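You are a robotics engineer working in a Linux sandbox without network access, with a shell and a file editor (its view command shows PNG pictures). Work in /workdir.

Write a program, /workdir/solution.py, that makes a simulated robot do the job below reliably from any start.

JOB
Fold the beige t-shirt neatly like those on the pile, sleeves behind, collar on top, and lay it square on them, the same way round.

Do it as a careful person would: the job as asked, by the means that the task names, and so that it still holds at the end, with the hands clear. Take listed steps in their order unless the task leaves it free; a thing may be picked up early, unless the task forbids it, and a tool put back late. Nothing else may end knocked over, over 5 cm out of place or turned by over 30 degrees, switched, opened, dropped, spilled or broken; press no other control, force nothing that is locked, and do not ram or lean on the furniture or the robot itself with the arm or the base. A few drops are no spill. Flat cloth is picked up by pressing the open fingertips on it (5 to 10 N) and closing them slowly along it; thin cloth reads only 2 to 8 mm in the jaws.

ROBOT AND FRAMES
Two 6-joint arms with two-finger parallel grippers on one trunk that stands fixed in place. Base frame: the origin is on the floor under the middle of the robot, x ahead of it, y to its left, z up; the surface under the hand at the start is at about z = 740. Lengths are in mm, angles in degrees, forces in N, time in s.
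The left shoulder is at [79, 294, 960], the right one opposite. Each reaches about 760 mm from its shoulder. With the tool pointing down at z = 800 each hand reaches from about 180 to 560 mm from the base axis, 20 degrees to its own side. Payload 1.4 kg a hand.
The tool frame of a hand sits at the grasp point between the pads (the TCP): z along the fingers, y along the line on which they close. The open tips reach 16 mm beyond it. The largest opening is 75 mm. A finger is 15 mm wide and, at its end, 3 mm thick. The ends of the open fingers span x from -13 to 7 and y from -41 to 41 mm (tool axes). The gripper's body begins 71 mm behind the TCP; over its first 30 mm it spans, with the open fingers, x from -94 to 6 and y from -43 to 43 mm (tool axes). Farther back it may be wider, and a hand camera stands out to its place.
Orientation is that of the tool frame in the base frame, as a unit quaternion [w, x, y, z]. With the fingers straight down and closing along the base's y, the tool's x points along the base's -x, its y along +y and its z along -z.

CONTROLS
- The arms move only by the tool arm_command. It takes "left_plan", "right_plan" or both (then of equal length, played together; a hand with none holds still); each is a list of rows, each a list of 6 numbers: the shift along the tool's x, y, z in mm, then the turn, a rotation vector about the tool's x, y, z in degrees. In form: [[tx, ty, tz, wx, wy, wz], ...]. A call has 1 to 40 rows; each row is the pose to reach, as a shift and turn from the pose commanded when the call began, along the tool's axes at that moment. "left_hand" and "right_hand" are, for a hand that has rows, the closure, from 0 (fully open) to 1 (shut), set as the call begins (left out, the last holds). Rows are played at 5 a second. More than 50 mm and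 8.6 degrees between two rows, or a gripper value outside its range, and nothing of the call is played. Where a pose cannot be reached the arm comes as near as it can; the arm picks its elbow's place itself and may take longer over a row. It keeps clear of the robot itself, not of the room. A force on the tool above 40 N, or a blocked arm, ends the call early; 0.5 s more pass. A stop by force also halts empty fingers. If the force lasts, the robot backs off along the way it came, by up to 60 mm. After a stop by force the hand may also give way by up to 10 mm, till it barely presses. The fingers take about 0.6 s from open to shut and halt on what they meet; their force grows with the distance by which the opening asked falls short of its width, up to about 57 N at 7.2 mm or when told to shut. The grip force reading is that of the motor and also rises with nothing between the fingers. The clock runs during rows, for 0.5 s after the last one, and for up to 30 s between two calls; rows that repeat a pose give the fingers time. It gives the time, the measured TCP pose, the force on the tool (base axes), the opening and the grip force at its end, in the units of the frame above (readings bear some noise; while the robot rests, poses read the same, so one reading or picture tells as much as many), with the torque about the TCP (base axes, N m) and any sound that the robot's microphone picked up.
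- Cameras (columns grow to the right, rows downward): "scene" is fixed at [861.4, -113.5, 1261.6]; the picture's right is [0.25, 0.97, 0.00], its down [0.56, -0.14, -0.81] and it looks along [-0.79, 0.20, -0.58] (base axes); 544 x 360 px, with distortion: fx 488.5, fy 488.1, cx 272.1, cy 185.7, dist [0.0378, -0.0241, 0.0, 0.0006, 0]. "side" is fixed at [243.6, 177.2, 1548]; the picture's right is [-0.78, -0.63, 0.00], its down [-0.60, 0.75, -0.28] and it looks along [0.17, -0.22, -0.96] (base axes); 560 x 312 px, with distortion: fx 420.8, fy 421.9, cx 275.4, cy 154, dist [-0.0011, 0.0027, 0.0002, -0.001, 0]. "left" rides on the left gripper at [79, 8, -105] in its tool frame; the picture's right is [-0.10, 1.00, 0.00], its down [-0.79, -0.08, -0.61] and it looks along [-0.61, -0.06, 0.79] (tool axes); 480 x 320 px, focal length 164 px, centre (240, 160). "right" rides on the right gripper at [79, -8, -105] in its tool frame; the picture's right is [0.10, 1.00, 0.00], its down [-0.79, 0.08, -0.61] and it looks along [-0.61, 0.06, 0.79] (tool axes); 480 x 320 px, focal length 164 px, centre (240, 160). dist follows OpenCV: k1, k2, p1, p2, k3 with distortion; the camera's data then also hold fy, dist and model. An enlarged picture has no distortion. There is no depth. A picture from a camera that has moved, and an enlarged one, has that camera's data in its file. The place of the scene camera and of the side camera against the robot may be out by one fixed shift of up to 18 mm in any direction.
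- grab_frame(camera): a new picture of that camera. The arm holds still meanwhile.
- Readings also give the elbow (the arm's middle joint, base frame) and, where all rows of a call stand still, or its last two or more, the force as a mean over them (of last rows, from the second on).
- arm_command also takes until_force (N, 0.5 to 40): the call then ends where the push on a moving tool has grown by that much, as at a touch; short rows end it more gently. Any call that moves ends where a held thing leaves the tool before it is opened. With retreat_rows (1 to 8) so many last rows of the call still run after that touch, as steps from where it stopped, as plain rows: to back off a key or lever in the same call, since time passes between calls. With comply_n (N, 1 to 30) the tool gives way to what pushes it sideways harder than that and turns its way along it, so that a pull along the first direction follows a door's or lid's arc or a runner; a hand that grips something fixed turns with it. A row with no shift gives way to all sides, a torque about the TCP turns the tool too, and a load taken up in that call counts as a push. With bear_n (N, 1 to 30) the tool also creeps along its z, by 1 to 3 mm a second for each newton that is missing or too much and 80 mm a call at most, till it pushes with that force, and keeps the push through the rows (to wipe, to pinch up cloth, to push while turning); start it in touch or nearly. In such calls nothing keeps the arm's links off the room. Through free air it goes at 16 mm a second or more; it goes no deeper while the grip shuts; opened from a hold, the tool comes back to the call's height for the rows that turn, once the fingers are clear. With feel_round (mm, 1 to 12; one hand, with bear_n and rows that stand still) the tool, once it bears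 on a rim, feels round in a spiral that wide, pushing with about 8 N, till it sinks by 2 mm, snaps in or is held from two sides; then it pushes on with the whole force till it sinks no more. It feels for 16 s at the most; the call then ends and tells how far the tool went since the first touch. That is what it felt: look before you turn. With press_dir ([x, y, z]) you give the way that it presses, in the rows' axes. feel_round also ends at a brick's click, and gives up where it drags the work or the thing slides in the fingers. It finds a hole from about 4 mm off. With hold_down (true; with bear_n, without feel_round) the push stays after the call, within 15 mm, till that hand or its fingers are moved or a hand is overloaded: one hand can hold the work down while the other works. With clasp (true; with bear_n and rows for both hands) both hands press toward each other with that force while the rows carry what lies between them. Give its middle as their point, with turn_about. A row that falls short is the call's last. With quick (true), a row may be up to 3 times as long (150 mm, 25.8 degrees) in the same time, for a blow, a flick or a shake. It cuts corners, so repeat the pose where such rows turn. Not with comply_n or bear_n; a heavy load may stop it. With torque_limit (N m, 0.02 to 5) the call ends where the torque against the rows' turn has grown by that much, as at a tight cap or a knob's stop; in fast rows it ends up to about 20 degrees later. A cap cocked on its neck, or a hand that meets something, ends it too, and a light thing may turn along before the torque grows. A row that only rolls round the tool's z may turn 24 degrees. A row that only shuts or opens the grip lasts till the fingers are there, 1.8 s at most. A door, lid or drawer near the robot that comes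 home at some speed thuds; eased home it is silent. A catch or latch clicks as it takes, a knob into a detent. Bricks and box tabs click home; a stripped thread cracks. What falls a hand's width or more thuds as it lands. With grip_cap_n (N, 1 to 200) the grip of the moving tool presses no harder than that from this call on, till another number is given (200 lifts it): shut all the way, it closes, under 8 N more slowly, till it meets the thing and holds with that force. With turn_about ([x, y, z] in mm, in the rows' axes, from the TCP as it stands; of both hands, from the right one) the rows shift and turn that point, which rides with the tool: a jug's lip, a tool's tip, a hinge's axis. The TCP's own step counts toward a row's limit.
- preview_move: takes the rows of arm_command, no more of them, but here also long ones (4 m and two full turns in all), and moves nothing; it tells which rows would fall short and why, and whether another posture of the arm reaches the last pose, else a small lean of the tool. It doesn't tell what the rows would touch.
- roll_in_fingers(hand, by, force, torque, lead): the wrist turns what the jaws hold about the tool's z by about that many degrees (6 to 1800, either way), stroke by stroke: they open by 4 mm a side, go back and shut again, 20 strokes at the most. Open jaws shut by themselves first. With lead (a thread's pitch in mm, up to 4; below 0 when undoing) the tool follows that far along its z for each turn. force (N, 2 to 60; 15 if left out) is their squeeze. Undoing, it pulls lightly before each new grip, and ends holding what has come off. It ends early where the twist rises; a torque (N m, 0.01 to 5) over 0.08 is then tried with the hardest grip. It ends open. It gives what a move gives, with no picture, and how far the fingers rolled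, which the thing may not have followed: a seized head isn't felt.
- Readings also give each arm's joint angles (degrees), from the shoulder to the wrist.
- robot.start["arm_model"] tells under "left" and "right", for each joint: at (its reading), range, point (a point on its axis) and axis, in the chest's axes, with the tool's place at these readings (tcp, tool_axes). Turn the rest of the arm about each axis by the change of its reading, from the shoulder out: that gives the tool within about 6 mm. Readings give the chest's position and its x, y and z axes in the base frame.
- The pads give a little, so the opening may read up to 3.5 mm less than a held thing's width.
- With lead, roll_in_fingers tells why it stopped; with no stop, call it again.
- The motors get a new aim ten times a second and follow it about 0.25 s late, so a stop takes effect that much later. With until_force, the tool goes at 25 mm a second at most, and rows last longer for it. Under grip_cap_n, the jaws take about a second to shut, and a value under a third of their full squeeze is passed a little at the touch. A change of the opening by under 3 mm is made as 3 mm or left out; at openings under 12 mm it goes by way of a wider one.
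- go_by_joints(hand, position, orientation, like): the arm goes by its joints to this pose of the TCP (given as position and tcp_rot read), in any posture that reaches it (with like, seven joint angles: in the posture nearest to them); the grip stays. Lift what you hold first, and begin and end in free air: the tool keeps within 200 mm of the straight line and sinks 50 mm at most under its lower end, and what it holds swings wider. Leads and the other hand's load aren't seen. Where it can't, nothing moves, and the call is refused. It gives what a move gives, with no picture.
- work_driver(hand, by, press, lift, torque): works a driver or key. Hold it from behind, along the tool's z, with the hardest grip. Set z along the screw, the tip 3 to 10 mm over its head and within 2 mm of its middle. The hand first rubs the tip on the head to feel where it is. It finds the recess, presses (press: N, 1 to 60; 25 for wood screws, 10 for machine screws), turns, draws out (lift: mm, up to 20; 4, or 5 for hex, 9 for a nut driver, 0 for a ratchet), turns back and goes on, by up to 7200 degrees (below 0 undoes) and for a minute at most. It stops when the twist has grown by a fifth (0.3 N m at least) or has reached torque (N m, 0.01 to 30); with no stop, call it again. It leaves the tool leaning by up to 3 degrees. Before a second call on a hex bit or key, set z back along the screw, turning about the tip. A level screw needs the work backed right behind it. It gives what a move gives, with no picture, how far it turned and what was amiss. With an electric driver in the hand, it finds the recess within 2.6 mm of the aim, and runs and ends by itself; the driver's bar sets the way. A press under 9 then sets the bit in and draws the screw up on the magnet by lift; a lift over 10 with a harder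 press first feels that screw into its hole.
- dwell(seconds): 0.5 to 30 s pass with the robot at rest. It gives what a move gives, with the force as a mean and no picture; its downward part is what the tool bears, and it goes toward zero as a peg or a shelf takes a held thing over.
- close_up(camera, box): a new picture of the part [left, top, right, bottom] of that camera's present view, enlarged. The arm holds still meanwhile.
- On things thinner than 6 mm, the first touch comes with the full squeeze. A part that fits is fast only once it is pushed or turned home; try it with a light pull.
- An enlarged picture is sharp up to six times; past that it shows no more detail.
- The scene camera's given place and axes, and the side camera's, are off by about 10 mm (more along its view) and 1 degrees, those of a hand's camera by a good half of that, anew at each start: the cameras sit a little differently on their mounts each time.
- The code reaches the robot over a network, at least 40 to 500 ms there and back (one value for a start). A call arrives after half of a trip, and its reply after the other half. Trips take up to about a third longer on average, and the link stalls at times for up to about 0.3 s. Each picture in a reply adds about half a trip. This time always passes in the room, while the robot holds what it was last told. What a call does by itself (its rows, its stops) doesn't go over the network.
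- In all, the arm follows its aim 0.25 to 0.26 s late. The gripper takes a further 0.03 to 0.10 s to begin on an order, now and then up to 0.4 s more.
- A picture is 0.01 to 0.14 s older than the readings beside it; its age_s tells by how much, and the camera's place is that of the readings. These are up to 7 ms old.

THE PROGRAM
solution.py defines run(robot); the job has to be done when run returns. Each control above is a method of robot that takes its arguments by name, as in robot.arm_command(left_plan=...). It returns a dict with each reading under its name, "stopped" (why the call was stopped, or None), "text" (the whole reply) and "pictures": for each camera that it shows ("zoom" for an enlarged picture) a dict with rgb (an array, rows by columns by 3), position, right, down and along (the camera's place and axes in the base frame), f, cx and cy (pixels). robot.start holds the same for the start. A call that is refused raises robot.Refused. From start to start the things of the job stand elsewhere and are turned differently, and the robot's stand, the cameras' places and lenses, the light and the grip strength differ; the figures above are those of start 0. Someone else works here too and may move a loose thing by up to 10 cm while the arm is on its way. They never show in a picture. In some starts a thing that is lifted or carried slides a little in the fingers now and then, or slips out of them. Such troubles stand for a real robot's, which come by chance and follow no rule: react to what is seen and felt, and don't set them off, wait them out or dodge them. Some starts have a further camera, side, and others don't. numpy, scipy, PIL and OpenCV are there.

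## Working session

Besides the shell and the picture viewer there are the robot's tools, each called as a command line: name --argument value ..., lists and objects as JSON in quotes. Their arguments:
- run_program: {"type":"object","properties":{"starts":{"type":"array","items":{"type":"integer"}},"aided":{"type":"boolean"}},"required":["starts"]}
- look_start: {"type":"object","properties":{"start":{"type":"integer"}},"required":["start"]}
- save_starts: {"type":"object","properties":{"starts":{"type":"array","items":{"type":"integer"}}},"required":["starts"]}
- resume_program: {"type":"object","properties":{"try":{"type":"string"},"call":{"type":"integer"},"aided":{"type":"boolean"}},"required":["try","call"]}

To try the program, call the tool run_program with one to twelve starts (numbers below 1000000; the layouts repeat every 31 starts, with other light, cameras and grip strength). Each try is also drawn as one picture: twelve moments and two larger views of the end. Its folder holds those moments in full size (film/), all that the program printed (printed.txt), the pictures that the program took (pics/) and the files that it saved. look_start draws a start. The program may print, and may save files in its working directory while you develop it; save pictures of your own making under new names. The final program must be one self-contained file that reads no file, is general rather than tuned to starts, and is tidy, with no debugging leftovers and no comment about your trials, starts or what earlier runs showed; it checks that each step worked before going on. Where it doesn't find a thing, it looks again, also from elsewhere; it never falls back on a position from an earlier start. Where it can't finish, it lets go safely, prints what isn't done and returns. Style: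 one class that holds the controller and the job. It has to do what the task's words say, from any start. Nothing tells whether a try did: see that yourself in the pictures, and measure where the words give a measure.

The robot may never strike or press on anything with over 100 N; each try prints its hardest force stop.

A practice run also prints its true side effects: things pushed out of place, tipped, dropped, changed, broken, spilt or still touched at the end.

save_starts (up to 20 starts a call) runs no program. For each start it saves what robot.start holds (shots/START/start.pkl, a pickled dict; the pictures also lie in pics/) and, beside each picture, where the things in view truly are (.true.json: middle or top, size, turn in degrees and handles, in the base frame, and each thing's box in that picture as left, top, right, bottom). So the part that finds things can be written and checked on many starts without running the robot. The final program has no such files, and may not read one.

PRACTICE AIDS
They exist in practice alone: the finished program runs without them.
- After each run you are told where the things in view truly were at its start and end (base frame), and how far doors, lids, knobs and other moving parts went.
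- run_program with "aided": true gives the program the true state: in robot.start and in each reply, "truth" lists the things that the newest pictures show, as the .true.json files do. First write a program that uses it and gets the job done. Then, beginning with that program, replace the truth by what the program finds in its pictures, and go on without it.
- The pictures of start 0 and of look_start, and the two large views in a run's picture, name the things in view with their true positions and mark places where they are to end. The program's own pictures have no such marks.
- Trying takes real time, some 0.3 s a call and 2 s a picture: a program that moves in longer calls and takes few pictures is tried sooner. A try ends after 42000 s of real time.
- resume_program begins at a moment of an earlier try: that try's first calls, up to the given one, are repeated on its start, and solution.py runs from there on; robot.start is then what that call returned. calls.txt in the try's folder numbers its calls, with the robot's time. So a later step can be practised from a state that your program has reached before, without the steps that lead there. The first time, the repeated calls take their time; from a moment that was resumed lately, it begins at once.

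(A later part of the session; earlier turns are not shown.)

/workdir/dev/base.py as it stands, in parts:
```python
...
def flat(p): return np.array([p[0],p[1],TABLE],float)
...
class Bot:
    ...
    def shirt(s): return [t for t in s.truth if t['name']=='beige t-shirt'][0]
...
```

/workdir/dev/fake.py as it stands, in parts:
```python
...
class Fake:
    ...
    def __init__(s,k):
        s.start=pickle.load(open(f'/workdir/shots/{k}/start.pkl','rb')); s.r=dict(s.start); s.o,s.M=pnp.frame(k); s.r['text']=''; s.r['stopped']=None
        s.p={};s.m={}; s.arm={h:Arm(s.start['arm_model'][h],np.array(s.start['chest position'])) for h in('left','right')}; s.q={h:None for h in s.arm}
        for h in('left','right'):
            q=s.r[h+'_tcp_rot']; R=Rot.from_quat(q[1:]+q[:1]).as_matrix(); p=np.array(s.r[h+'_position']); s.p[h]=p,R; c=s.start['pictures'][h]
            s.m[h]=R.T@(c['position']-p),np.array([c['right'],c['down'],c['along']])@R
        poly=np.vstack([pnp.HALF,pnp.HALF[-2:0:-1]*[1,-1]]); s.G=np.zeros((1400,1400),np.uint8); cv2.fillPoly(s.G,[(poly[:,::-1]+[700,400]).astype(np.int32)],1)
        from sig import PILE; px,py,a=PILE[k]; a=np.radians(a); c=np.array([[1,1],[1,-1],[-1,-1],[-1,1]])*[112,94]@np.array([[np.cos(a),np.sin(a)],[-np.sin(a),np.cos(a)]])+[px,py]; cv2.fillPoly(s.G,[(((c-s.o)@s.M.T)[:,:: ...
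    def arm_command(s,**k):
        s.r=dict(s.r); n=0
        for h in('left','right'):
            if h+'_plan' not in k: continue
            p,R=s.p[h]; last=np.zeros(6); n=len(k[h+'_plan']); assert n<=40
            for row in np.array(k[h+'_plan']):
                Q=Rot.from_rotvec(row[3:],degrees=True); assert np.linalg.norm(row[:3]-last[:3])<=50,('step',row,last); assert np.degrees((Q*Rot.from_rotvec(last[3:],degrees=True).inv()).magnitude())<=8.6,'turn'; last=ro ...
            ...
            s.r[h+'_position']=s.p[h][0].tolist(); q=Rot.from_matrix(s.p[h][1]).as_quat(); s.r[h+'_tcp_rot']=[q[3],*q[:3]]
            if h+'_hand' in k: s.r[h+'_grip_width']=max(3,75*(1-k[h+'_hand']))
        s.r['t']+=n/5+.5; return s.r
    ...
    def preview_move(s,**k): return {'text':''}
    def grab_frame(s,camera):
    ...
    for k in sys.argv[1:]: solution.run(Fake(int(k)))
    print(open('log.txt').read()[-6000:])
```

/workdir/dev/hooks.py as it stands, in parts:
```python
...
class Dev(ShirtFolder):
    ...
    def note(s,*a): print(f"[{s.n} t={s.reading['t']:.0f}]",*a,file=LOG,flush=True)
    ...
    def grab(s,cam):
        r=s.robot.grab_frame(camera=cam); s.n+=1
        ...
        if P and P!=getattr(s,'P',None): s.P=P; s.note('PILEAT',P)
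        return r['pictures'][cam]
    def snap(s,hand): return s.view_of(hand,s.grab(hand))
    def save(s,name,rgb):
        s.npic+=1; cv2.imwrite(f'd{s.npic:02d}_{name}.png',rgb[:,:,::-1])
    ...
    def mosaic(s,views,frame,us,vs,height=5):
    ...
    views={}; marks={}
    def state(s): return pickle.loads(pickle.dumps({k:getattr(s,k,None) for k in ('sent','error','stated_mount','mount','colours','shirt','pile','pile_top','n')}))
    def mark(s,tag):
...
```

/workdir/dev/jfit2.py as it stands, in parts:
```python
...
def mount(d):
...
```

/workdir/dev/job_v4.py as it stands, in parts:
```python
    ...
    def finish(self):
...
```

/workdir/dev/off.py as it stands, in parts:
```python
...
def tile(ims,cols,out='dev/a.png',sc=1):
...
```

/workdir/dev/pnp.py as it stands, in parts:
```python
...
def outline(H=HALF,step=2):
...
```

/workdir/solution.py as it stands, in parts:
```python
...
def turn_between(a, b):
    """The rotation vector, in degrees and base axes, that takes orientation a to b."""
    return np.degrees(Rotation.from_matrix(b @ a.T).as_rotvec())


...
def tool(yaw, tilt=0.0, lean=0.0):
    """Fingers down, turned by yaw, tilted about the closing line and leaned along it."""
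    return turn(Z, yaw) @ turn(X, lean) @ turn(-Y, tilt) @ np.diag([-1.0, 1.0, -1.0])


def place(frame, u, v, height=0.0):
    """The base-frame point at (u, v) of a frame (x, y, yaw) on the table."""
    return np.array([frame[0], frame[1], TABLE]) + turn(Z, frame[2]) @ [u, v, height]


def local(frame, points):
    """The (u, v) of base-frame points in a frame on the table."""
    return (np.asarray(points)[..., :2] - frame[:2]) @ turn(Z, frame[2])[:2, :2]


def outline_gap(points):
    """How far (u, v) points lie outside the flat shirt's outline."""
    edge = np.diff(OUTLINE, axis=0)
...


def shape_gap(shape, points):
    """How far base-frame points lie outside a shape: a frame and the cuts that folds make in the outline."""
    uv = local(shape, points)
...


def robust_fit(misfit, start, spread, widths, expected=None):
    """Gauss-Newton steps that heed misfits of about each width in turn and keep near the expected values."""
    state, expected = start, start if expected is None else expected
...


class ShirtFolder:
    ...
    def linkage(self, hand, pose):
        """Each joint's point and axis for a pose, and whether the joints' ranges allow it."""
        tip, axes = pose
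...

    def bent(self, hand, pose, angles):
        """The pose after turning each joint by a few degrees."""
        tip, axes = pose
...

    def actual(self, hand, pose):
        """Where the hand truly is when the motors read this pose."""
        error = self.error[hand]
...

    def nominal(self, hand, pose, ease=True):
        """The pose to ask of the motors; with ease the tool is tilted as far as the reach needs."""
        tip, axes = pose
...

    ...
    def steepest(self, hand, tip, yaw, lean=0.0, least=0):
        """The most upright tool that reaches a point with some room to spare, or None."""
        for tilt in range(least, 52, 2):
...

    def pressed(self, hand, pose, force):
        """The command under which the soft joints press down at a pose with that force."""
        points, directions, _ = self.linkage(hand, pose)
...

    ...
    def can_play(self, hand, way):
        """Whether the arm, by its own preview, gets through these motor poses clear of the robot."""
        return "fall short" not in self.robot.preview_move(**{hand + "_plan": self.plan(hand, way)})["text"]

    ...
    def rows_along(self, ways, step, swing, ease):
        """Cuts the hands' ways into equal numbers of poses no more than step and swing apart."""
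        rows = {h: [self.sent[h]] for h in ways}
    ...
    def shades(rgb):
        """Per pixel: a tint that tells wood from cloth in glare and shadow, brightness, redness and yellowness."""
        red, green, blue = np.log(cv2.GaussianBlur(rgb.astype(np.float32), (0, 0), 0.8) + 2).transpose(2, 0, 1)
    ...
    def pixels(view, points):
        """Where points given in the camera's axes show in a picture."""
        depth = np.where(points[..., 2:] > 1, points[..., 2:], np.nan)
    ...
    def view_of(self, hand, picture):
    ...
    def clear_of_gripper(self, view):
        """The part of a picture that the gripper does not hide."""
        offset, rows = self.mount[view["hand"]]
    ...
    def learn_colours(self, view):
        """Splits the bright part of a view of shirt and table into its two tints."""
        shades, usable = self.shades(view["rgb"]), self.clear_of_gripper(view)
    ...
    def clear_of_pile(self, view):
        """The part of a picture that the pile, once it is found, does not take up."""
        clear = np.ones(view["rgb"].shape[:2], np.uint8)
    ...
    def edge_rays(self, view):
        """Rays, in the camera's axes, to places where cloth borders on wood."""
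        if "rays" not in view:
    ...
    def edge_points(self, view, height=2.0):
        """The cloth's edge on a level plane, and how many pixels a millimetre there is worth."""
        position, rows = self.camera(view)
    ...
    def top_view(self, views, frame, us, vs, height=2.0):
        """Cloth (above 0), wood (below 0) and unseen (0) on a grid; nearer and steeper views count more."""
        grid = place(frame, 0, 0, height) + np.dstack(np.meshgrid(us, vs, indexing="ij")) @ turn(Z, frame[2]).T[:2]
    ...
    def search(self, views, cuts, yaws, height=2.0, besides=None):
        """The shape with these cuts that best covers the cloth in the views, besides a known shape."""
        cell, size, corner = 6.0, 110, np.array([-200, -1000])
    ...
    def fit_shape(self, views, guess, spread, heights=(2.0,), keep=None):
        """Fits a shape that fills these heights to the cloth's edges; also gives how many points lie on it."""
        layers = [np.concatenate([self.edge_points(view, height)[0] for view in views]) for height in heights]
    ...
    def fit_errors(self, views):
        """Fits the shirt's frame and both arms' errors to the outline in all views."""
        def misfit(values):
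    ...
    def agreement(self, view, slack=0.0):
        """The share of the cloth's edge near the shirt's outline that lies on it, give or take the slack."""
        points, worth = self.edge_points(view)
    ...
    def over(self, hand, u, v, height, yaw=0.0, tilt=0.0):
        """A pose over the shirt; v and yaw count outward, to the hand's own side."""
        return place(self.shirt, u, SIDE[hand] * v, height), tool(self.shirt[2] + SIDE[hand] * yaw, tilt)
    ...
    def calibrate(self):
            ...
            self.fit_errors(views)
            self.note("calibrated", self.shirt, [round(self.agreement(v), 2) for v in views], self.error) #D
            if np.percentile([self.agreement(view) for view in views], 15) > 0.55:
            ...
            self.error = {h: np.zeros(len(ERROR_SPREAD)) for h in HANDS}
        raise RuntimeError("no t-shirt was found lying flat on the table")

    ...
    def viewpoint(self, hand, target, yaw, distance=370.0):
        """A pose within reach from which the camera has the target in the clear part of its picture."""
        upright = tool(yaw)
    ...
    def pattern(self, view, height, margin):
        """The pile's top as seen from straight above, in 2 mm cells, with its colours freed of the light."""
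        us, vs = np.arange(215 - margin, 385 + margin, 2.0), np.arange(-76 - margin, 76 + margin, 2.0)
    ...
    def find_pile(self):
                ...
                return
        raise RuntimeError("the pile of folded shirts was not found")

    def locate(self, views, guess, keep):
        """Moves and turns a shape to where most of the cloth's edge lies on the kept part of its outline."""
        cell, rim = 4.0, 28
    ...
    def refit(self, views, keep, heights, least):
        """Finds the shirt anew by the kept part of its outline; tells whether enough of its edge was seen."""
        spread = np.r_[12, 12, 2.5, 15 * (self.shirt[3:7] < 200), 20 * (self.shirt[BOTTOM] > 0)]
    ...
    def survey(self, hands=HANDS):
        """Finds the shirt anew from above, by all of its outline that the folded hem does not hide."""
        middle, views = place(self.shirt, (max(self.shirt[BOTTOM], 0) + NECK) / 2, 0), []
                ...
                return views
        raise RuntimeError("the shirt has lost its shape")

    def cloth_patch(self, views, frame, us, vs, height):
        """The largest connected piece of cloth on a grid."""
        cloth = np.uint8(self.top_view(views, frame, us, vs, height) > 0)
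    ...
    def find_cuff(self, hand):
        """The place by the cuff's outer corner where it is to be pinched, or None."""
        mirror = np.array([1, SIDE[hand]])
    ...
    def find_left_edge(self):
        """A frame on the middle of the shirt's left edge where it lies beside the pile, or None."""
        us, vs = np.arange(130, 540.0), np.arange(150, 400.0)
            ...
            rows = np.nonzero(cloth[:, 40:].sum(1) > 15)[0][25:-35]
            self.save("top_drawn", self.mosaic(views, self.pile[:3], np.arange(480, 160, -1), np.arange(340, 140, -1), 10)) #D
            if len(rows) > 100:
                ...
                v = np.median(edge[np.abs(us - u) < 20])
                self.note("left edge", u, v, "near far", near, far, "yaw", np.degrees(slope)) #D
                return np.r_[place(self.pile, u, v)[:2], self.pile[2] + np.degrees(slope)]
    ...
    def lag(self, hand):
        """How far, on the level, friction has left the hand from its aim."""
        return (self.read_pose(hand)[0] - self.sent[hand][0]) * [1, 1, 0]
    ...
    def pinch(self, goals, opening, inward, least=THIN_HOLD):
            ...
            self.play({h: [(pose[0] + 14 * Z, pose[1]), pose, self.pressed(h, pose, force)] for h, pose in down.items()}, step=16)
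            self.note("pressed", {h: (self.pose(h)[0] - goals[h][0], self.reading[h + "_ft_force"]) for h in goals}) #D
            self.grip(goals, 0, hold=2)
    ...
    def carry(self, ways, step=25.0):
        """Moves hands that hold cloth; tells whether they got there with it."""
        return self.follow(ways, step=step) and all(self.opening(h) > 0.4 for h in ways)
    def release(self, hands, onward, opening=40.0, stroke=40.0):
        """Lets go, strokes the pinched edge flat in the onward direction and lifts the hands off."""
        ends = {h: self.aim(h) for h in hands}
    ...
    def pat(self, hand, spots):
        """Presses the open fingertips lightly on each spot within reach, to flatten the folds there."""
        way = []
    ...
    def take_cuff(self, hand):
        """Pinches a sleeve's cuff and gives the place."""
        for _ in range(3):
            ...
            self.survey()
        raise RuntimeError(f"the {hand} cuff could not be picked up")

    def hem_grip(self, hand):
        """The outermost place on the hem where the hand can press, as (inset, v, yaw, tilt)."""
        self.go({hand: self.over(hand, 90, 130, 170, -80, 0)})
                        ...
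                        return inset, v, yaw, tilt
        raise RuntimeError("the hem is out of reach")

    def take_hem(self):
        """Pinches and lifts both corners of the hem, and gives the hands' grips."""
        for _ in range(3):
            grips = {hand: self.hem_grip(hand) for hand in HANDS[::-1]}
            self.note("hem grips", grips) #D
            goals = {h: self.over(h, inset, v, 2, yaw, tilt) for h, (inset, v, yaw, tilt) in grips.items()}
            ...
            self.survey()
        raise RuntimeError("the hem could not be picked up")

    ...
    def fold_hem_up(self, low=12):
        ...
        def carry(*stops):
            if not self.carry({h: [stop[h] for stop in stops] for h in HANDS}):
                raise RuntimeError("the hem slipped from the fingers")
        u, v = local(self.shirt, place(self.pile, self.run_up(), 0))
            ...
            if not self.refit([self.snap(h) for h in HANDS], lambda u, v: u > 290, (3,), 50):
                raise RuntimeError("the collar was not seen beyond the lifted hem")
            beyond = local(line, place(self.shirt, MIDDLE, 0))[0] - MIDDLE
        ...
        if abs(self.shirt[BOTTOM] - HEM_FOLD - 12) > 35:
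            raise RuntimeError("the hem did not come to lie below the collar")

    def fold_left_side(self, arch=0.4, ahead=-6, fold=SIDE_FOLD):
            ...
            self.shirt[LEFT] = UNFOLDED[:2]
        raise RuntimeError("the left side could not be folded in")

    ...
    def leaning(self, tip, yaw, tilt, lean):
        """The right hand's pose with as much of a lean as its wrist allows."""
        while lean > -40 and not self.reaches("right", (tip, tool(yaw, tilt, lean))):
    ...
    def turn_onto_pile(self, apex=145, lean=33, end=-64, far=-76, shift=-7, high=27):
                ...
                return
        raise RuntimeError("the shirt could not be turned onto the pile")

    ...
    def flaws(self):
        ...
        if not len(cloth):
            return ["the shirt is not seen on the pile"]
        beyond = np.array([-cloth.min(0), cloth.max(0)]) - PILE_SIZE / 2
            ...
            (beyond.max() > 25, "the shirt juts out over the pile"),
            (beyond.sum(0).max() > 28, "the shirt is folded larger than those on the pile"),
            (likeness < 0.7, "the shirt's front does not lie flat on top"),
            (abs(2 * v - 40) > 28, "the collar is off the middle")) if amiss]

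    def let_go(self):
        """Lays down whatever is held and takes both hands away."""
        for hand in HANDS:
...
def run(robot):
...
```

```bash
cd /workdir && cat > dev/core.py <<'E'
"""Folds a t-shirt that lies back up on the table and lays it face up on the pile at its right.

The hand cameras find the shirt, whose outline also serves to correct the arms' readings. The hem is laid up to
the collar and the left side is folded in. Then the right sleeve is drawn onto the pile and the body is turned
over onto it like a page. Lengths are in mm, angles in degrees and forces in N.
"""
import cv2
import numpy as np
from scipy.optimize import least_squares
from scipy.spatial.transform import Rotation

HANDS = ("right", "left")
SIDE = {"right": -1, "left": 1}
X, Y, Z = np.eye(3)
TABLE = 740.0

# The arm: link lengths, joint stiffness in N mm / rad, and places in the tool frame.
UPPER_ARM, FOREARM, WRIST_DROP, SHOULDER_OUT, FOREARM_BEND = 264.0, 252.2, 74.0, 20.0, 13.8
STIFFNESS = np.array([95, 95, 95, 15, 15, 15]) * 1e3
TIP = np.array([-3.0, 0.0, 16.0])
WRIST = np.array([-44.0, 0.0, -166.0])
FINGER_POINTS = np.array([[4.3, -39.0, 15.0], [4.3, 39.0, 15.0]])
OPEN = 75.0
# What an arm's readings may be off by: joint zeros and sag (degrees), and a linear field of shifts (mm).
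ERROR_SPREAD = np.r_[1, 3, 3, 4, 2.5, 4, 0.7, 0.7, np.tile([10, 3, 3, 3], 3)]

# Half of the flat shirt's outline: u runs from the hem to the collar, v to the left.
OUTLINE = np.array([(0, 0), (0, 166.3), (261, 166.2), (246, 203.5), (340, 261.3), (376.3, 203),
                    (405.7, 147), (420.7, 108), (436.8, 67.2), (448.5, 53.2), (437.6, 33),
                    (433.9, 16), (433.7, 0)], float)
NECK, CUFF, CUFF_GRIP = OUTLINE[-1, 0], OUTLINE[4], np.array([334.5, 247.3])
CLOTH, WOOD = 1, -1

# A shape is a frame (x, y, yaw) and five cuts: each side's distance from the middle at hem and neck, the bottom's u.
RIGHT, LEFT, BOTTOM = slice(3, 5), slice(5, 7), 7
UNFOLDED = np.array([400.0, 400, 400, 400, -100])
FOLDED = np.array([94.0, 94, 94, 94, 219])
PILE_SIZE, PILE_TOP = np.array([229.0, 189.0]), 42.0
# The u of the chest, of the pile's middle and of the folded body's middle; where the hem and the side are folded.
CHEST, PILE_MIDDLE, FOLDED_MIDDLE = 333.0, 315.0, 312.0
HEM_FOLD, SIDE_FOLD = 186.0, 64.0
# The jaws' opening under which they hold too little cloth to lift it, and none at all.
THIN_HOLD, NO_HOLD = 1.3, 0.4

# Poses over the shirt as (u, v outward, height, yaw outward, tilt).
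WIDE_VIEWS = ((60, 120, 240, 0, 0), (150, 200, 240, -70, 0), (160, 60, 240, -20, 0), (100, 0, 200, 30, 0),
              (40, 80, 220, -90, 0))
NEAR_VIEWS = ((30, 100, 100, -90, 0), (40, 130, 110, 0, 0), (250, 120, 200, -50, 10), (320, 230, 120, -50, 0),
              (300, 210, 130, 20, 10), (290, 0, 170, 0, 20))
# Places (x, y outward) from which both hands look for the shirt, and pairs of (x, y, yaw) to look for the pile.
SHIRT_LOOKOUTS = ((330, 150), (400, 120), (300, 300))
PILE_LOOKOUTS = (((420, -300, -90), (400, -380, -10)), ((380, -500, -60), (480, -420, 60)),
                 ((300, -350, 30), (480, -200, 0)))


def turn(axis, degrees=1.0):
    return cv2.Rodrigues(np.radians(np.asarray(axis, float) * degrees))[0]


def turn_between(a, b):
    """The rotation vector, in degrees and base axes, that takes orientation a to b."""
    return np.degrees(Rotation.from_matrix(b @ a.T).as_rotvec())


def blend(a, b, share):
    return a[0] + (b[0] - a[0]) * share, turn(turn_between(a[1], b[1]), share) @ a[1]


def unit(vector):
    return vector / np.linalg.norm(vector)


def tool(yaw, tilt=0.0, lean=0.0):
    """Fingers down, turned by yaw, tilted about the closing line and leaned along it."""
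    return turn(Z, yaw) @ turn(X, lean) @ turn(-Y, tilt) @ np.diag([-1.0, 1.0, -1.0])


def heading(yaw):
    return turn(Z, yaw)[:, 0]


def place(frame, u, v, height=0.0):
    """The base-frame point at (u, v) of a frame (x, y, yaw) on the table."""
    return np.array([frame[0], frame[1], TABLE]) + turn(Z, frame[2]) @ [u, v, height]


def local(frame, points):
    """The (u, v) of base-frame points in a frame on the table."""
    return (np.asarray(points)[..., :2] - frame[:2]) @ turn(Z, frame[2])[:2, :2]


def mesh(us, vs):
    return np.dstack(np.meshgrid(us, vs, indexing="ij"))


def level_grid(frame, us, vs, height):
    """The base-frame points of a level grid in a frame on the table."""
    return place(frame, 0, 0, height) + mesh(us, vs) @ turn(Z, frame[2]).T[:2]


def outline_gap(points):
    """How far (u, v) points lie outside the flat shirt's outline."""
    edge = np.diff(OUTLINE, axis=0)
    offset = np.c_[points[:, 0], np.abs(points[:, 1])][:, None] - OUTLINE[:-1]
    along = np.clip((offset * edge).sum(2) / (edge * edge).sum(1), 0, 1)
    distance = np.linalg.norm(offset - along[..., None] * edge, axis=2)
    rows, nearest = np.arange(len(points)), distance.argmin(1)
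    offset, edge = offset[rows, nearest], edge[nearest]
    return distance[rows, nearest] * np.sign(edge[:, 0] * offset[:, 1] - edge[:, 1] * offset[:, 0])


def shape_gap(shape, points):
    """How far base-frame points lie outside a shape: a frame and the cuts that folds make in the outline."""
    uv = local(shape, points)
    share = np.c_[1 - uv[:, 0] / NECK, uv[:, 0] / NECK]
    return np.max([outline_gap(uv), -uv[:, 1] - share @ shape[RIGHT], uv[:, 1] - share @ shape[LEFT],
                   shape[BOTTOM] - uv[:, 0]], axis=0)


def robust_fit(misfit, start, spread, widths, expected):
    """Gauss-Newton steps that heed misfits of about each width in turn and keep near the expected values."""
    state, loose = start, spread > 0
    free = np.eye(len(start))[loose] * spread
    for width in widths:
        now = misfit(state)
        slopes = np.array([misfit(state + 1e-5 * step) - now for step in free]).T / 1e-5
        steady = np.abs(slopes / spread[loose]).max(1) < 100
        weight = 0.4 / (1 + (now / width) ** 2) ** 0.75 / np.sqrt(width) * steady
        system = np.vstack([slopes * weight[:, None], np.eye(len(free))])
        excess = np.r_[now * weight, (state - expected)[loose] / spread[loose]]
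        state = state - np.linalg.lstsq(system, excess, rcond=None)[0] @ free
    return state


class ShirtFolder:
    """The controller of both arms and their cameras, and the job. A step that fails raises RuntimeError."""

    def __init__(self, robot):
        self.robot = robot
        self.reading = robot.start
        trunk = np.array(robot.start["chest position"], float)
        self.base = {h: trunk + np.array(robot.start["arm_model"][h]["point"][0]) * [1, 1, 0] for h in HANDS}
        self.sent = {h: self.read_pose(h) for h in HANDS}
        self.error = {h: np.zeros(len(ERROR_SPREAD)) for h in HANDS}
        self.stated_mount = {}
        for hand in HANDS:
            tip, axes = self.sent[hand]
            position, rows = self.camera_of(robot.start["pictures"][hand])
            self.stated_mount[hand] = axes.T @ (position - tip), rows @ axes
        self.mount = dict(self.stated_mount)
        self.colours = {}
        self.shirt = self.pile = self.pile_pattern = None

    # The arms' geometry. A pose is (middle of the fingertips, tool axes).

    def read_pose(self, hand):
        w, x, y, z = self.reading[hand + "_tcp_rot"]
        axes = Rotation.from_quat([x, y, z, w]).as_matrix()
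        return np.array(self.reading[hand + "_position"]) + axes @ TIP, axes

    def linkage(self, hand, pose):
        """Each joint's point and axis for a pose, and whether the joints' ranges allow it."""
        tip, axes = pose
        base, fingers = self.base[hand], axes[:, 2]
        wrist = tip + axes @ (WRIST - TIP)
        out = unit((wrist - base) * [1, 1, 0])
        across = np.array([-out[1], out[0], 0.0])
        pitch = np.arctan2(-fingers[2], fingers @ out)
        drop = np.cos(pitch) * out - np.sin(pitch) * Z
        hinge = np.sin(pitch) * out + np.cos(pitch) * Z
        shoulder, knuckle = base + SHOULDER_OUT * out, wrist - WRIST_DROP * drop
        span = knuckle - shoulder
        length = np.linalg.norm(span)
        rise = np.arccos(np.clip((length ** 2 + UPPER_ARM ** 2 - FOREARM ** 2) / (2 * length * UPPER_ARM), -1, 1))
        elbow = shoulder + turn(across, -np.degrees(rise)) @ span * UPPER_ARM / length
        forearm = knuckle - elbow
        bend = np.degrees(pitch - np.arctan2(-forearm[2], forearm @ out)) - FOREARM_BEND
        roll = np.degrees(np.arctan2(-axes[:, 1] @ hinge, -axes[:, 0] @ hinge))
        allowed = 130 < length < 505 and abs(bend) < 85 and abs(roll) < 115
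        return (np.array([base, shoulder, elbow, knuckle, wrist, wrist]),
                np.array([Z, across, across, across, hinge, fingers]), allowed)

    def bent(self, hand, pose, angles):
        """The pose after turning each joint by a few degrees."""
        tip, axes = pose
        points, directions, _ = self.linkage(hand, pose)
        for point, direction, angle in list(zip(points, directions, angles))[::-1]:
            rotation = turn(direction, angle)
            tip, axes = point + rotation @ (tip - point), rotation @ axes
        return tip, axes

    def actual(self, hand, pose):
        """Where the hand truly is when the motors read this pose."""
        error = self.error[hand]
        angles = error[:6].copy()
        angles[1:3] += error[6:8] * (np.linalg.norm((pose[0] - self.base[hand])[:2]) - 450) / 200
        tip, axes = self.bent(hand, pose, angles)
        return tip + error[8:].reshape(3, 4) @ np.r_[1, (pose[0] - [450, 0, 880]) / 200], axes

    def nominal(self, hand, pose, ease=True):
        """The pose to ask of the motors; with ease the tool is tilted as far as the reach needs."""
        tip, axes = pose
        for _ in range(3):
            true_tip, true_axes = self.actual(hand, (tip, axes))
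            tip, axes = tip + pose[0] - true_tip, pose[1] @ true_axes.T @ axes
            if ease:
                axes = self.eased(hand, (tip, axes))[1]
        return tip, axes

    def eased(self, hand, pose):
        """The motor pose with the least change of tilt that the joints allow."""
        _, directions, allowed = self.linkage(hand, pose)
        if not allowed:
            for angle in np.outer(np.arange(1.5, 80, 1.5), [-1, 1]).ravel():
                tilted = pose[0], turn(directions[1], angle) @ pose[1]
                if self.linkage(hand, tilted)[2]:
                    return tilted
        return pose

    def reaches(self, hand, pose):
        return self.linkage(hand, self.nominal(hand, pose, ease=False))[2]

    def steepest(self, hand, tip, yaw):
        """The most upright tool that reaches a point with some room to spare, or None."""
        for tilt in range(0, 52, 2):
            axes = tool(yaw, tilt)
            if all(self.reaches(hand, (tip + rise * Z, axes)) for rise in (-12, 25)):
                return axes
        return None

    def pressed(self, hand, pose, force):
        """The command under which the soft joints press down at a pose with that force."""
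        points, directions, _ = self.linkage(hand, pose)
        torque = np.cross(directions, pose[0] - points) @ (-force * Z)
        return self.bent(hand, pose, np.degrees(torque / STIFFNESS))

    def pose(self, hand):
        return self.actual(hand, self.read_pose(hand))

    def aim(self, hand):
        return self.actual(hand, self.sent[hand])

    def opening(self, hand):
        return self.reading[hand + "_grip_width"]

    # Motion

    def command(self, **arguments): #D
        self.reading = self.robot.arm_command(**arguments) #D
 #D
    def plan(self, hand, poses):
        """The rows that take a hand from its last command through these motor poses."""
        tip, axes = self.sent[hand]
        return [np.r_[axes.T @ (p - r @ TIP - tip) + TIP, axes.T @ turn_between(axes, r)].tolist() for p, r in poses]

    def can_play(self, hand, way):
        """Whether the arm, by its own preview, gets through these motor poses clear of the robot."""
        return "fall short" not in self.robot.preview_move(**{hand + "_plan": self.plan(hand, way)})["text"]

    def can_press(self, hand, pose):
        tip, axes = self.pressed(hand, self.nominal(hand, pose), 12)
        return self.can_play(hand, [(tip + 120 * Z, axes), (tip + 40 * Z, axes), (tip - 6 * X, axes)])

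    def rows_along(self, ways, step, swing, ease):
        """Cuts the hands' ways into equal numbers of poses no more than step and swing apart."""
        rows = {h: [self.sent[h]] for h in ways}
        for goals in zip(*ways.values()):
            legs = {h: (rows[h][-1], goal) for h, goal in zip(ways, goals)}
            length = max(np.linalg.norm(b[0] - a[0]) for a, b in legs.values())
            angle = max(np.linalg.norm(turn_between(a[1], b[1])) for a, b in legs.values())
            count = int(np.ceil(max(length / step, angle / swing, 1)))
            for hand, (a, b) in legs.items():
                poses = [blend(a, b, (k + 1) / count) for k in range(count)]
                rows[hand] += [self.eased(hand, pose) for pose in poses] if ease else poses
        return {h: rows[h][1:] for h in ways}

    def play(self, ways, step=44.0, opening=None, hold=0):
        """Plays ways of motor poses and holds their ends for so many rows; tells whether all of it was played."""
        poses = self.rows_along(self.rows_along(ways, step, 7.9, True), 46.0, 8.4, False)
        poses = {h: way + way[-1:] * hold for h, way in poses.items()}
        for first in range(0, len(next(iter(poses.values()))), 40):
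            part = {h: way[first:first + 40] for h, way in poses.items()}
            arguments = {h + "_plan": self.plan(h, way) for h, way in part.items()}
            if opening is not None:
                arguments.update({h + "_hand": 1 - opening / OPEN for h in ways})
            self.command(**arguments) #F self.reading = self.robot.arm_command(**arguments)
            self.sent.update({h: way[-1] for h, way in part.items()})
            astray = any(np.linalg.norm(self.sent[h][0] - self.read_pose(h)[0]) > 70 for h in ways)
            if self.reading["stopped"] or astray or "as far as" in self.reading["text"]:
                self.sent.update({h: self.read_pose(h) for h in ways})
                return False
        return True

    def follow(self, ways, **options):
        return self.play({h: [self.nominal(h, pose) for pose in way] for h, way in ways.items()}, **options)

    def go(self, goals, **options):
        return self.follow({h: [pose] for h, pose in goals.items()}, **options)

    def grip(self, hands, opening, hold):
        self.play({h: [self.sent[h]] for h in hands}, opening=opening, hold=hold)

    def park(self, hands=HANDS):
        self.go({h: (np.array([260.0, SIDE[h] * 400.0, 960.0]), tool(0)) for h in hands}, opening=OPEN)

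    def over(self, hand, u, v, height, yaw=0.0, tilt=0.0):
        """A pose over the shirt; v and yaw count outward, to the hand's own side."""
        return place(self.shirt, u, SIDE[hand] * v, height), tool(self.shirt[2] + SIDE[hand] * yaw, tilt)

    # Pictures

    @staticmethod
    def camera_of(picture):
        return np.array(picture["position"], float), np.array([picture[k] for k in ("right", "down", "along")], float)

    @staticmethod
    def shades(rgb):
        """Per pixel: a tint that tells wood from cloth in glare and shadow, brightness, redness and yellowness."""
        red, green, blue = np.log(cv2.GaussianBlur(rgb.astype(np.float32), (0, 0), 0.8) + 2).transpose(2, 0, 1)
        return np.array([red - 1.25 * green + 0.25 * blue, np.exp(green), red - green, green - blue])

    @staticmethod
    def pixels(view, points):
        """Where points given in the camera's axes show in a picture."""
        depth = np.where(points[..., 2:] > 1, points[..., 2:], np.nan)
        return np.nan_to_num(points[..., :2] / depth * view["f"] + [view["cx"], view["cy"]], nan=-1e4)

    def snap(self, hand):
        """A view: a new picture of a hand's camera, with the motor pose from which it was taken."""
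        picture = self.grab(hand) #F picture = self.robot.grab_frame(camera=hand)["pictures"][hand]
        position, rows = self.camera_of(picture)
        offset, mount_rows = self.stated_mount[hand]
        axes = Rotation.from_matrix(rows.T @ mount_rows).as_matrix()
        return dict(picture, hand=hand, pose=(position - axes @ offset, axes), opening=self.opening(hand))

    def look(self, hand, poses):
        views = []
        for pose in poses:
            self.go({hand: pose}, opening=OPEN)
            views.append(self.snap(hand))
        return views

    def viewpoint(self, hand, target, yaw, distance):
        """A pose within reach from which the camera has the target in the clear part of its picture."""
        upright = tool(yaw)
        sight = upright @ unit(np.array([-0.25, 0, 1]))
        ideal = target - distance * sight
        for share in np.arange(0, 0.7, 0.02):
            camera = ideal + (self.base[hand] - ideal) * [share, share, 0]
            axes = turn(np.degrees(np.cross(sight, unit(target - camera)))) @ upright
            pose = camera - axes @ self.mount[hand][0], axes
            if self.reaches(hand, pose):
                break
        return pose

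    def camera(self, view):
        """The camera's true place and axes for a view."""
        tip, axes = self.actual(view["hand"], view["pose"])
        offset, rows = self.mount[view["hand"]]
        return tip + axes @ offset, rows @ axes.T

    def sample(self, view, image, grid):
        """The values of an image that belongs to a view, at a grid of base-frame points."""
        position, rows = self.camera(view)
        spots = np.float32(self.pixels(view, (grid - position) @ rows.T) - 0.5)
        return cv2.remap(image, spots, None, cv2.INTER_LINEAR)

    def clear_of_gripper(self, view):
        """The part of a picture that the gripper does not hide."""
        offset, rows = self.mount[view["hand"]]
        tips = FINGER_POINTS * [1, (view["opening"] + 3) / (OPEN + 3), 1] - TIP
        a, b = self.pixels(view, (tips - offset) @ rows.T)
        grid = np.dstack(np.meshgrid(*map(np.arange, view["rgb"].shape[1::-1]))) - (a + b) / 2
        along = unit(rows[:2, 1])
        aside, below = np.abs(grid @ along) - np.linalg.norm(b - a) / 2, grid @ [-along[1], along[0]]
        return (below < -6) | ((aside < -9) & (below < 45)) | (aside > 1.25 * below + 12)

    def clear_of_pile(self, view):
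        """The part of a picture that the pile, once it is found, does not take up."""
        clear = np.ones(view["rgb"].shape[:2], np.uint8)
        if self.pile is not None:
            position, rows = self.camera(view)
            box = np.array([place(self.pile, u, v, height) for u in np.linspace(192, 436, 6)
                            for v in np.linspace(-104, 104, 6) for height in (0, PILE_TOP + 4)])
            box = (box - position) @ rows.T
            box = box[box[:, 2] > 20]
            if len(box) > 2:
                cv2.fillConvexPoly(clear, cv2.convexHull(np.int32(self.pixels(view, box))), 0)
        return clear

    def learn_colours(self, view):
        """Splits the bright part of a view of shirt and table into its two tints."""
        shades, usable = self.shades(view["rgb"]), self.clear_of_gripper(view)
        usable[:, :70] = usable[:, -70:] = False
        shades = shades[:, usable & (shades[1] > 0.4 * np.percentile(shades[1][usable], 90))]
        tint = shades[0]
        split = np.percentile(tint, [10, 90]).mean()
        for _ in range(8):
            split = 0.5 * np.median(tint[tint < split]) + 0.5 * np.median(tint[tint >= split])
        self.colours[view["hand"]] = split, *np.median(shades[1:, tint < split], axis=1)

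    def labels(self, view):
        """Per pixel: CLOTH (with its print), WOOD or 0 for neither."""
        if "labels" not in view:
            split, bright, cloth_red, cloth_yellow = self.colours[view["hand"]]
            tint, light, red, yellow = self.shades(view["rgb"])
            red, yellow, square = red - cloth_red, yellow - cloth_yellow, np.ones((3, 3), np.uint8)
            printed = np.uint8((red > 0.17) & (yellow < 0.25 * red) & (light > 0.2 * bright))
            printed = cv2.dilate(cv2.morphologyEx(printed, cv2.MORPH_OPEN, square), square, iterations=2)
            cloth = cv2.morphologyEx((tint < split) & (light > 0.42 * bright) | printed, cv2.MORPH_OPEN, square) > 0
            wood = (tint >= split) & (light > 0.2 * bright) & ~cloth
            view["labels"] = (CLOTH * cloth + WOOD * wood) * self.clear_of_gripper(view) * self.clear_of_pile(view)
        return view["labels"]

    def edge_rays(self, view):
        """Rays, in the camera's axes, to places where cloth borders on wood."""
        if "rays" not in view:
            labels, found = np.pad(self.labels(view), 4), []
            for dy, dx in ((0, 1), (1, 0), (0, -1), (-1, 0)):
                ahead = {count: np.roll(labels, (-count * dy, -count * dx), (0, 1)) for count in (-3, 1, 2, 4)}
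                y, x = np.nonzero((labels == CLOTH) & (ahead[1] != CLOTH) & (ahead[2] == WOOD)
                                  & (ahead[4] == WOOD) & (ahead[-3] == CLOTH))
                found.append(np.c_[x + dx / 2, y + dy / 2] - 3.5)
            spots = np.vstack(found)[::2]
            view["rays"] = np.c_[(spots - [view["cx"], view["cy"]]) / view["f"], np.ones(len(spots))]
        return view["rays"]

    def edge_points(self, view, height=2.0):
        """The cloth's edge on a level plane, and how many pixels a millimetre there is worth."""
        position, rows = self.camera(view)
        rays = self.edge_rays(view) @ rows
        rays /= np.linalg.norm(rays, axis=1, keepdims=True)
        slope = np.maximum(-rays[:, 2], 1e-3)
        distance = (position[2] - TABLE - height) / slope
        return position + rays * distance[:, None], view["f"] * np.sqrt(slope) / distance

    def top_view(self, views, frame, us, vs, height):
        """Cloth (above 0), wood (below 0) and unseen (0) on a grid; nearer and steeper views count more."""
        grid = level_grid(frame, us, vs, height)
        total, weights = np.zeros(grid.shape[:2]), np.full(grid.shape[:2], 1e-9)
        for view in views:
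            position = self.camera(view)[0]
            seen = self.sample(view, np.float32(self.labels(view)), grid)
            distance = np.linalg.norm(grid - position, axis=2)
            weight = ((position[2] - TABLE - height) / distance) ** 4 * (300 / distance) ** 2
            total += seen * weight
            weights += np.abs(seen) * weight
        return total / weights

    def cloth_patch(self, views, frame, us, vs, height):
        """The largest connected piece of cloth on a grid."""
        cloth = np.uint8(self.top_view(views, frame, us, vs, height) > 0)
        parts = cv2.connectedComponents(cv2.morphologyEx(cloth, cv2.MORPH_OPEN, np.ones((3, 3), np.uint8)))[1]
        return (parts == np.bincount(parts.ravel(), parts.ravel() > 0).argmax()) & (parts > 0)

    # Finding the shirt, and the errors of the arms and cameras against it

    def mount_change(self, view):
        """The camera's shift and turn on the hand that the two open fingertips in a view show, or None."""
        scale, corner = 4, np.array([150, 105])
        patch = cv2.resize(np.float32(view["rgb"][105:185, 150:330, 0]), None, fx=scale, fy=scale,
                           interpolation=cv2.INTER_CUBIC)
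        dark, tips = np.percentile(patch, 5), []
        for index, half in enumerate(np.hsplit(patch, 2)):
            limit = dark + 0.4 * (np.percentile(half, 60) - dark)
            for _ in range(2):
                parts = cv2.connectedComponents(np.uint8(half < limit))[1]
                y, x = np.nonzero(parts == np.bincount(parts[-1], parts[-1] > 0).argmax())
                if y.min() < 4 * scale:
                    return None
                top = y < y.min() + 2 * scale
                above = half[y.min() - 4 * scale:y.min() - 2 * scale, x[top].min():x[top].max() + 1]
                limit = (dark + np.median(above)) / 2
            tips.append(corner + (np.array([x[top].mean() + index * half.shape[1], y[top].mean()]) + 0.5) / scale)
        offset, rows = self.stated_mount[view["hand"]]

        def misfit(change):
            seen = self.pixels(view, (FINGER_POINTS - TIP - offset - change[:3]) @ turn(change[3:]) @ rows.T)
            return np.r_[(seen - tips).ravel() / 0.3, change[:3] / 7, change[3:] / 0.5]
        return least_squares(misfit, np.zeros(6)).x

    def learn_mount(self, hand, views):
        changes = [change for change in map(self.mount_change, views) if change is not None]
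        change = np.median(changes, axis=0) if changes else np.zeros(6)
        offset, rows = self.stated_mount[hand]
        self.mount[hand] = offset + change[:3], rows @ turn(change[3:]).T

    def search(self, views, cuts, yaws, height=2.0, besides=None):
        """The shape with these cuts that best covers the cloth in the views, besides a known shape."""
        cell, size = 6.0, 110
        xs, ys = np.arange(-200, 1100, cell), np.arange(-1000, 900, cell)
        seen = np.float32(self.top_view(views, np.zeros(3), xs, ys, height))
        if besides is not None:
            seen[shape_gap(besides, mesh(xs, ys).reshape(-1, 2)).reshape(seen.shape) < 15] = 0
        grid = (mesh(np.arange(size), np.arange(size)).reshape(-1, 2) - size / 2) * cell
        middles = mesh(xs[:1 - size], ys[:1 - size]).reshape(-1, 2) + size / 2 * cell
        best_score, best = -np.inf, None
        for yaw in yaws:
            origin = -heading(yaw)[:2] * (max(cuts[-1], 0) + NECK) / 2
            gap = shape_gap(np.r_[origin, yaw, cuts], grid).reshape(size, size)
            score = cv2.matchTemplate(seen, np.float32((gap < 0) - 1.0 * ((gap > 0) & (gap < 40))), cv2.TM_CCORR)
            if score.max() > best_score:
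                best_score, best = score.max(), np.r_[middles[score.argmax()] + origin, yaw, cuts]
        return best

    def fit_shape(self, views, guess, spread, heights, keep=None):
        """Fits a shape that fills these heights to the cloth's edges; also gives how many points lie on it."""
        layers = [np.concatenate([self.edge_points(view, height)[0] for view in views]) for height in heights]
        worth = np.minimum(np.concatenate([self.edge_points(view, heights[-1])[1] for view in views]), 0.7)
        kept = np.abs(shape_gap(guess, layers[-1])) < 70
        if keep is not None:
            kept &= keep(*local(guess, layers[-1]).T)

        def misfit(shape):
            return np.min([shape_gap(shape, points[kept]) for points in layers], axis=0) * worth[kept]
        shape = robust_fit(misfit, guess, np.array(spread, float), (12, 8, 5, 3, 2, 2, 1.5, 1.5), guess)
        return shape, int((np.abs(misfit(shape)) < 1.5).sum())

    def fit_errors(self, views):
        """Fits the shirt's frame and both arms' errors to the outline in all views."""
        def adopt(values):
            self.shirt, self.error = np.r_[values[:3], UNFOLDED], dict(zip(HANDS, np.split(values[3:], 2)))

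        def misfit(values):
            adopt(values)
            return np.concatenate([outline_gap(local(self.shirt, points)) * worth
                                   for points, worth in map(self.edge_points, views)])
        start = np.r_[self.shirt[:3], self.error["right"], self.error["left"]]
        spread, expected = np.r_[200, 200, 50, ERROR_SPREAD, ERROR_SPREAD], start * (np.arange(len(start)) < 3)
        adopt(robust_fit(misfit, start, spread, (12, 8, 5, 3, 2, 1.5, 1, 1), expected))

    def agreement(self, view, slack=0.0):
        """The share of the cloth's edge near the shirt's outline that lies on it, give or take the slack."""
        points, worth = self.edge_points(view)
        gap = np.abs(shape_gap(self.shirt, points))
        return ((gap - slack) * worth < 2.5).sum() / max((gap < 30 + 4 * slack).sum(), 40)

    def look_over_shirt(self, hand, spots):
        views = self.look(hand, [self.over(hand, *spot) for spot in spots])
        self.park([hand])
        return views

    def find_shirt(self):
        """Finds the flat shirt, and learns from its outline where the hands and their cameras truly are."""
        for x, y in SHIRT_LOOKOUTS:
            self.error = {h: np.zeros(len(ERROR_SPREAD)) for h in HANDS}
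            self.go({h: (np.array([x, SIDE[h] * y + 20, 980.0]), tool(10)) for h in HANDS}, opening=OPEN)
            views = [self.snap(h) for h in HANDS]
            for view in views:
                self.learn_colours(view)
            self.shirt = self.search(views, UNFOLDED, range(-180, 180, 6))
            self.park()
            views = []
            for hand in HANDS:
                wide = self.look_over_shirt(hand, WIDE_VIEWS)
                self.learn_colours(wide[0])
                self.learn_mount(hand, wide)
                views += wide
            self.shirt = self.search(views, UNFOLDED, self.shirt[2] + np.arange(-12, 13, 3))
            self.fit_errors(views)
            for hand in HANDS:
                views += self.look_over_shirt(hand, NEAR_VIEWS)
            self.fit_errors(views)
            self.note("calibrated", self.shirt, [round(self.agreement(v), 2) for v in views], self.error) #D
            if np.percentile([self.agreement(view) for view in views], 15) > 0.55:
                return
        raise RuntimeError("no t-shirt was found lying flat on the table")
E
cat > dev/job.py <<'E'

    # Looking at the work

    def view_pile(self, pile, height, yaws):
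        target = place(pile, PILE_MIDDLE + 10, 0, height)
        return self.look("right", [self.viewpoint("right", target, pile[2] + yaw, 340) for yaw in yaws])

    def pattern(self, view, height, margin):
        """The pile's top as seen from straight above, in 2 mm cells, with its colours freed of the light."""
        us, vs = np.arange(215 - margin, 385 + margin, 2.0), np.arange(-76 - margin, 76 + margin, 2.0)
        colours = self.sample(view, view["rgb"], level_grid(self.pile, us, vs, height))
        red, green, _ = cv2.split(np.log(np.float32(colours) + 8))
        return cv2.GaussianBlur(2 * red - 3 * green, (0, 0), 1.5)

    def find_pile(self):
        """Sets the pile's frame, the one that the folded shirt is to have on it, and notes how its top looks."""
        self.pile = None
        for spots in PILE_LOOKOUTS:
            views = self.look("right", [(np.array([x, y, 1000.0]), tool(yaw)) for x, y, yaw in spots])
            guess = self.search(views, FOLDED, range(-88, 90, 8), PILE_TOP - 6, self.shirt)
            views = self.view_pile(guess, PILE_TOP, (90, 0, -90))
            pile, count = self.fit_shape(views, guess, [30, 30, 10, 1, 1, 1, 1, 3], (10, PILE_TOP - 6))
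            self.note("pile", pile, count) #D
            if count > 170:
                self.pile = np.r_[place(pile, (pile[BOTTOM] - FOLDED[-1]) / 2 + 18, 0)[:2], pile[2], FOLDED]
                self.pile_pattern = self.pattern(views[-1], PILE_TOP, 0)
                self.views["pile"] = views #D
                return
        raise RuntimeError("the pile of folded shirts was not found")

    def locate(self, views, guess, keep):
        """Moves and turns a shape to where most of the cloth's edge lies on the kept part of its outline."""
        cell, rim = 4.0, 28
        us, vs = np.arange(-200, 650, cell), np.arange(-500, 500, cell)
        grid = mesh(us, vs).reshape(-1, 2)
        gap = shape_gap(np.r_[0, 0, 0, guess[3:]], grid)
        worth = np.float32((np.exp(-(gap / 6) ** 2) - 0.3 * (gap < -15)) * keep(*grid.T)).reshape(len(us), len(vs))
        points = np.concatenate([self.edge_points(view, 5)[0] for view in views])
        bins = [np.r_[marks, marks[-1] + cell] - cell / 2 for marks in (us, vs)]
        best_score, best = -np.inf, guess
        for yaw in guess[2] + np.arange(-18, 19, 3):
            frame = np.r_[(place(guess, CHEST, 0) - CHEST * heading(yaw))[:2], yaw]
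            seen = np.histogram2d(*local(frame, points).T, bins=bins)[0]
            score = cv2.matchTemplate(np.pad(np.float32(seen > 0), rim), worth, cv2.TM_CCORR)
            if score.max() > best_score:
                shift = (np.array(np.unravel_index(score.argmax(), score.shape)) - rim) * cell
                best_score, best = score.max(), np.r_[place(frame, *shift)[:2], yaw, guess[3:]]
        return best

    def refit(self, views, keep, heights, least):
        """Finds the shirt anew by the kept part of its outline; tells whether enough of its edge was seen."""
        spread = np.r_[12, 12, 2.5, 15 * (self.shirt[3:BOTTOM] < 200), 20 * (self.shirt[BOTTOM] > 0)]
        shape, count = self.fit_shape(views, self.locate(views, self.shirt, keep), spread, heights, keep)
        self.note("refit", shape, count) #D
        if count >= least:
            self.shirt = shape
        return count >= least

    def survey(self, hands=HANDS):
        """Finds the shirt anew from above, by all of its outline that the folded hem does not hide."""
        middle, views = place(self.shirt, (max(self.shirt[BOTTOM], 0) + NECK) / 2, 0), []
        for yaw, distance in ((90, 370), (30, 400), (-30, 330)):
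            for hand in hands:
                pose = self.viewpoint(hand, middle + SIDE[hand] * 25 * Y, self.shirt[2] - SIDE[hand] * yaw, distance)
                views += self.look(hand, [pose])
                self.park([hand])
            if self.refit(views, lambda u, v: (u < 365) | (np.abs(v) > 185) | (np.abs(v + 10) < 60), (3, 10), 130):
                self.picture("left" if self.shirt[5] < 200 else "half", views) #D
                return views
        raise RuntimeError("the shirt has lost its shape")

    def cuff_pose(self, hand, spot):
        axes = self.steepest(hand, spot, self.shirt[2] + SIDE[hand] * 25)
        if axes is None:
            raise RuntimeError(f"the {hand} cuff is out of reach")
        return spot, axes

    def find_cuff(self, hand):
        """The place by the cuff's outer corner where it is to be pinched, or None."""
        mirror = np.array([1, SIDE[hand]])
        spot, axes = self.cuff_pose(hand, place(self.shirt, *CUFF_GRIP * mirror))
        views = self.look(hand, [(spot + 100 * Z, axes)])
        us, vs = (np.arange(middle - 80, middle + 80) for middle in CUFF * mirror)
        points = np.argwhere(self.cloth_patch(views, self.shirt, us, vs, 3)) + [us[0], vs[0]]
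        if len(points) < 500:
            return None
        outward = [0.23, 0.97] * mirror
        reach = points @ outward
        shift = points[reach > reach.max() - 3].mean(0) + 3 * outward - CUFF * mirror
        self.note("cuff", shift, len(points)) #D
        return place(self.shirt, *CUFF_GRIP * mirror + shift) if np.abs(shift).max() < 60 else None

    def find_left_edge(self):
        """A frame on the middle of the shirt's left edge where it lies beside the pile, or None."""
        us, vs, target = np.arange(130, 540.0), np.arange(150, 400.0), place(self.pile, FOLDED_MIDDLE, 255)
        for yaw, distance in ((90, 320), (60, 380)):
            views = self.look("right", [self.viewpoint("right", target, self.pile[2] + yaw, distance)])
            cloth = self.cloth_patch(views, self.pile, us, vs, 10)
            rows = np.nonzero(cloth[:, 40:].sum(1) > 15)[0][25:-35]
            self.save("top_drawn", self.mosaic(views, self.pile[:3], np.arange(480, 160, -1), np.arange(340, 140, -1), 10)) #D
            if len(rows) > 100:
                edge = vs[::-1][cloth[:, ::-1].argmax(1)]
                slope, offset = np.polyfit(us[rows] - FOLDED_MIDDLE, edge[rows], 1)
                near = np.median(us[cloth.argmax(0)][np.abs(vs - offset + 50) < 25])
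                far = np.median(us[::-1][cloth[::-1].argmax(0)][np.abs(vs - offset + 35) < 20])
                u = 0.7 * (near + 117) + 0.3 * (far - 121)
                v = np.median(edge[np.abs(us - u) < 20])
                self.note("left edge", u, v, "near far", near, far, "yaw", np.degrees(slope)) #D
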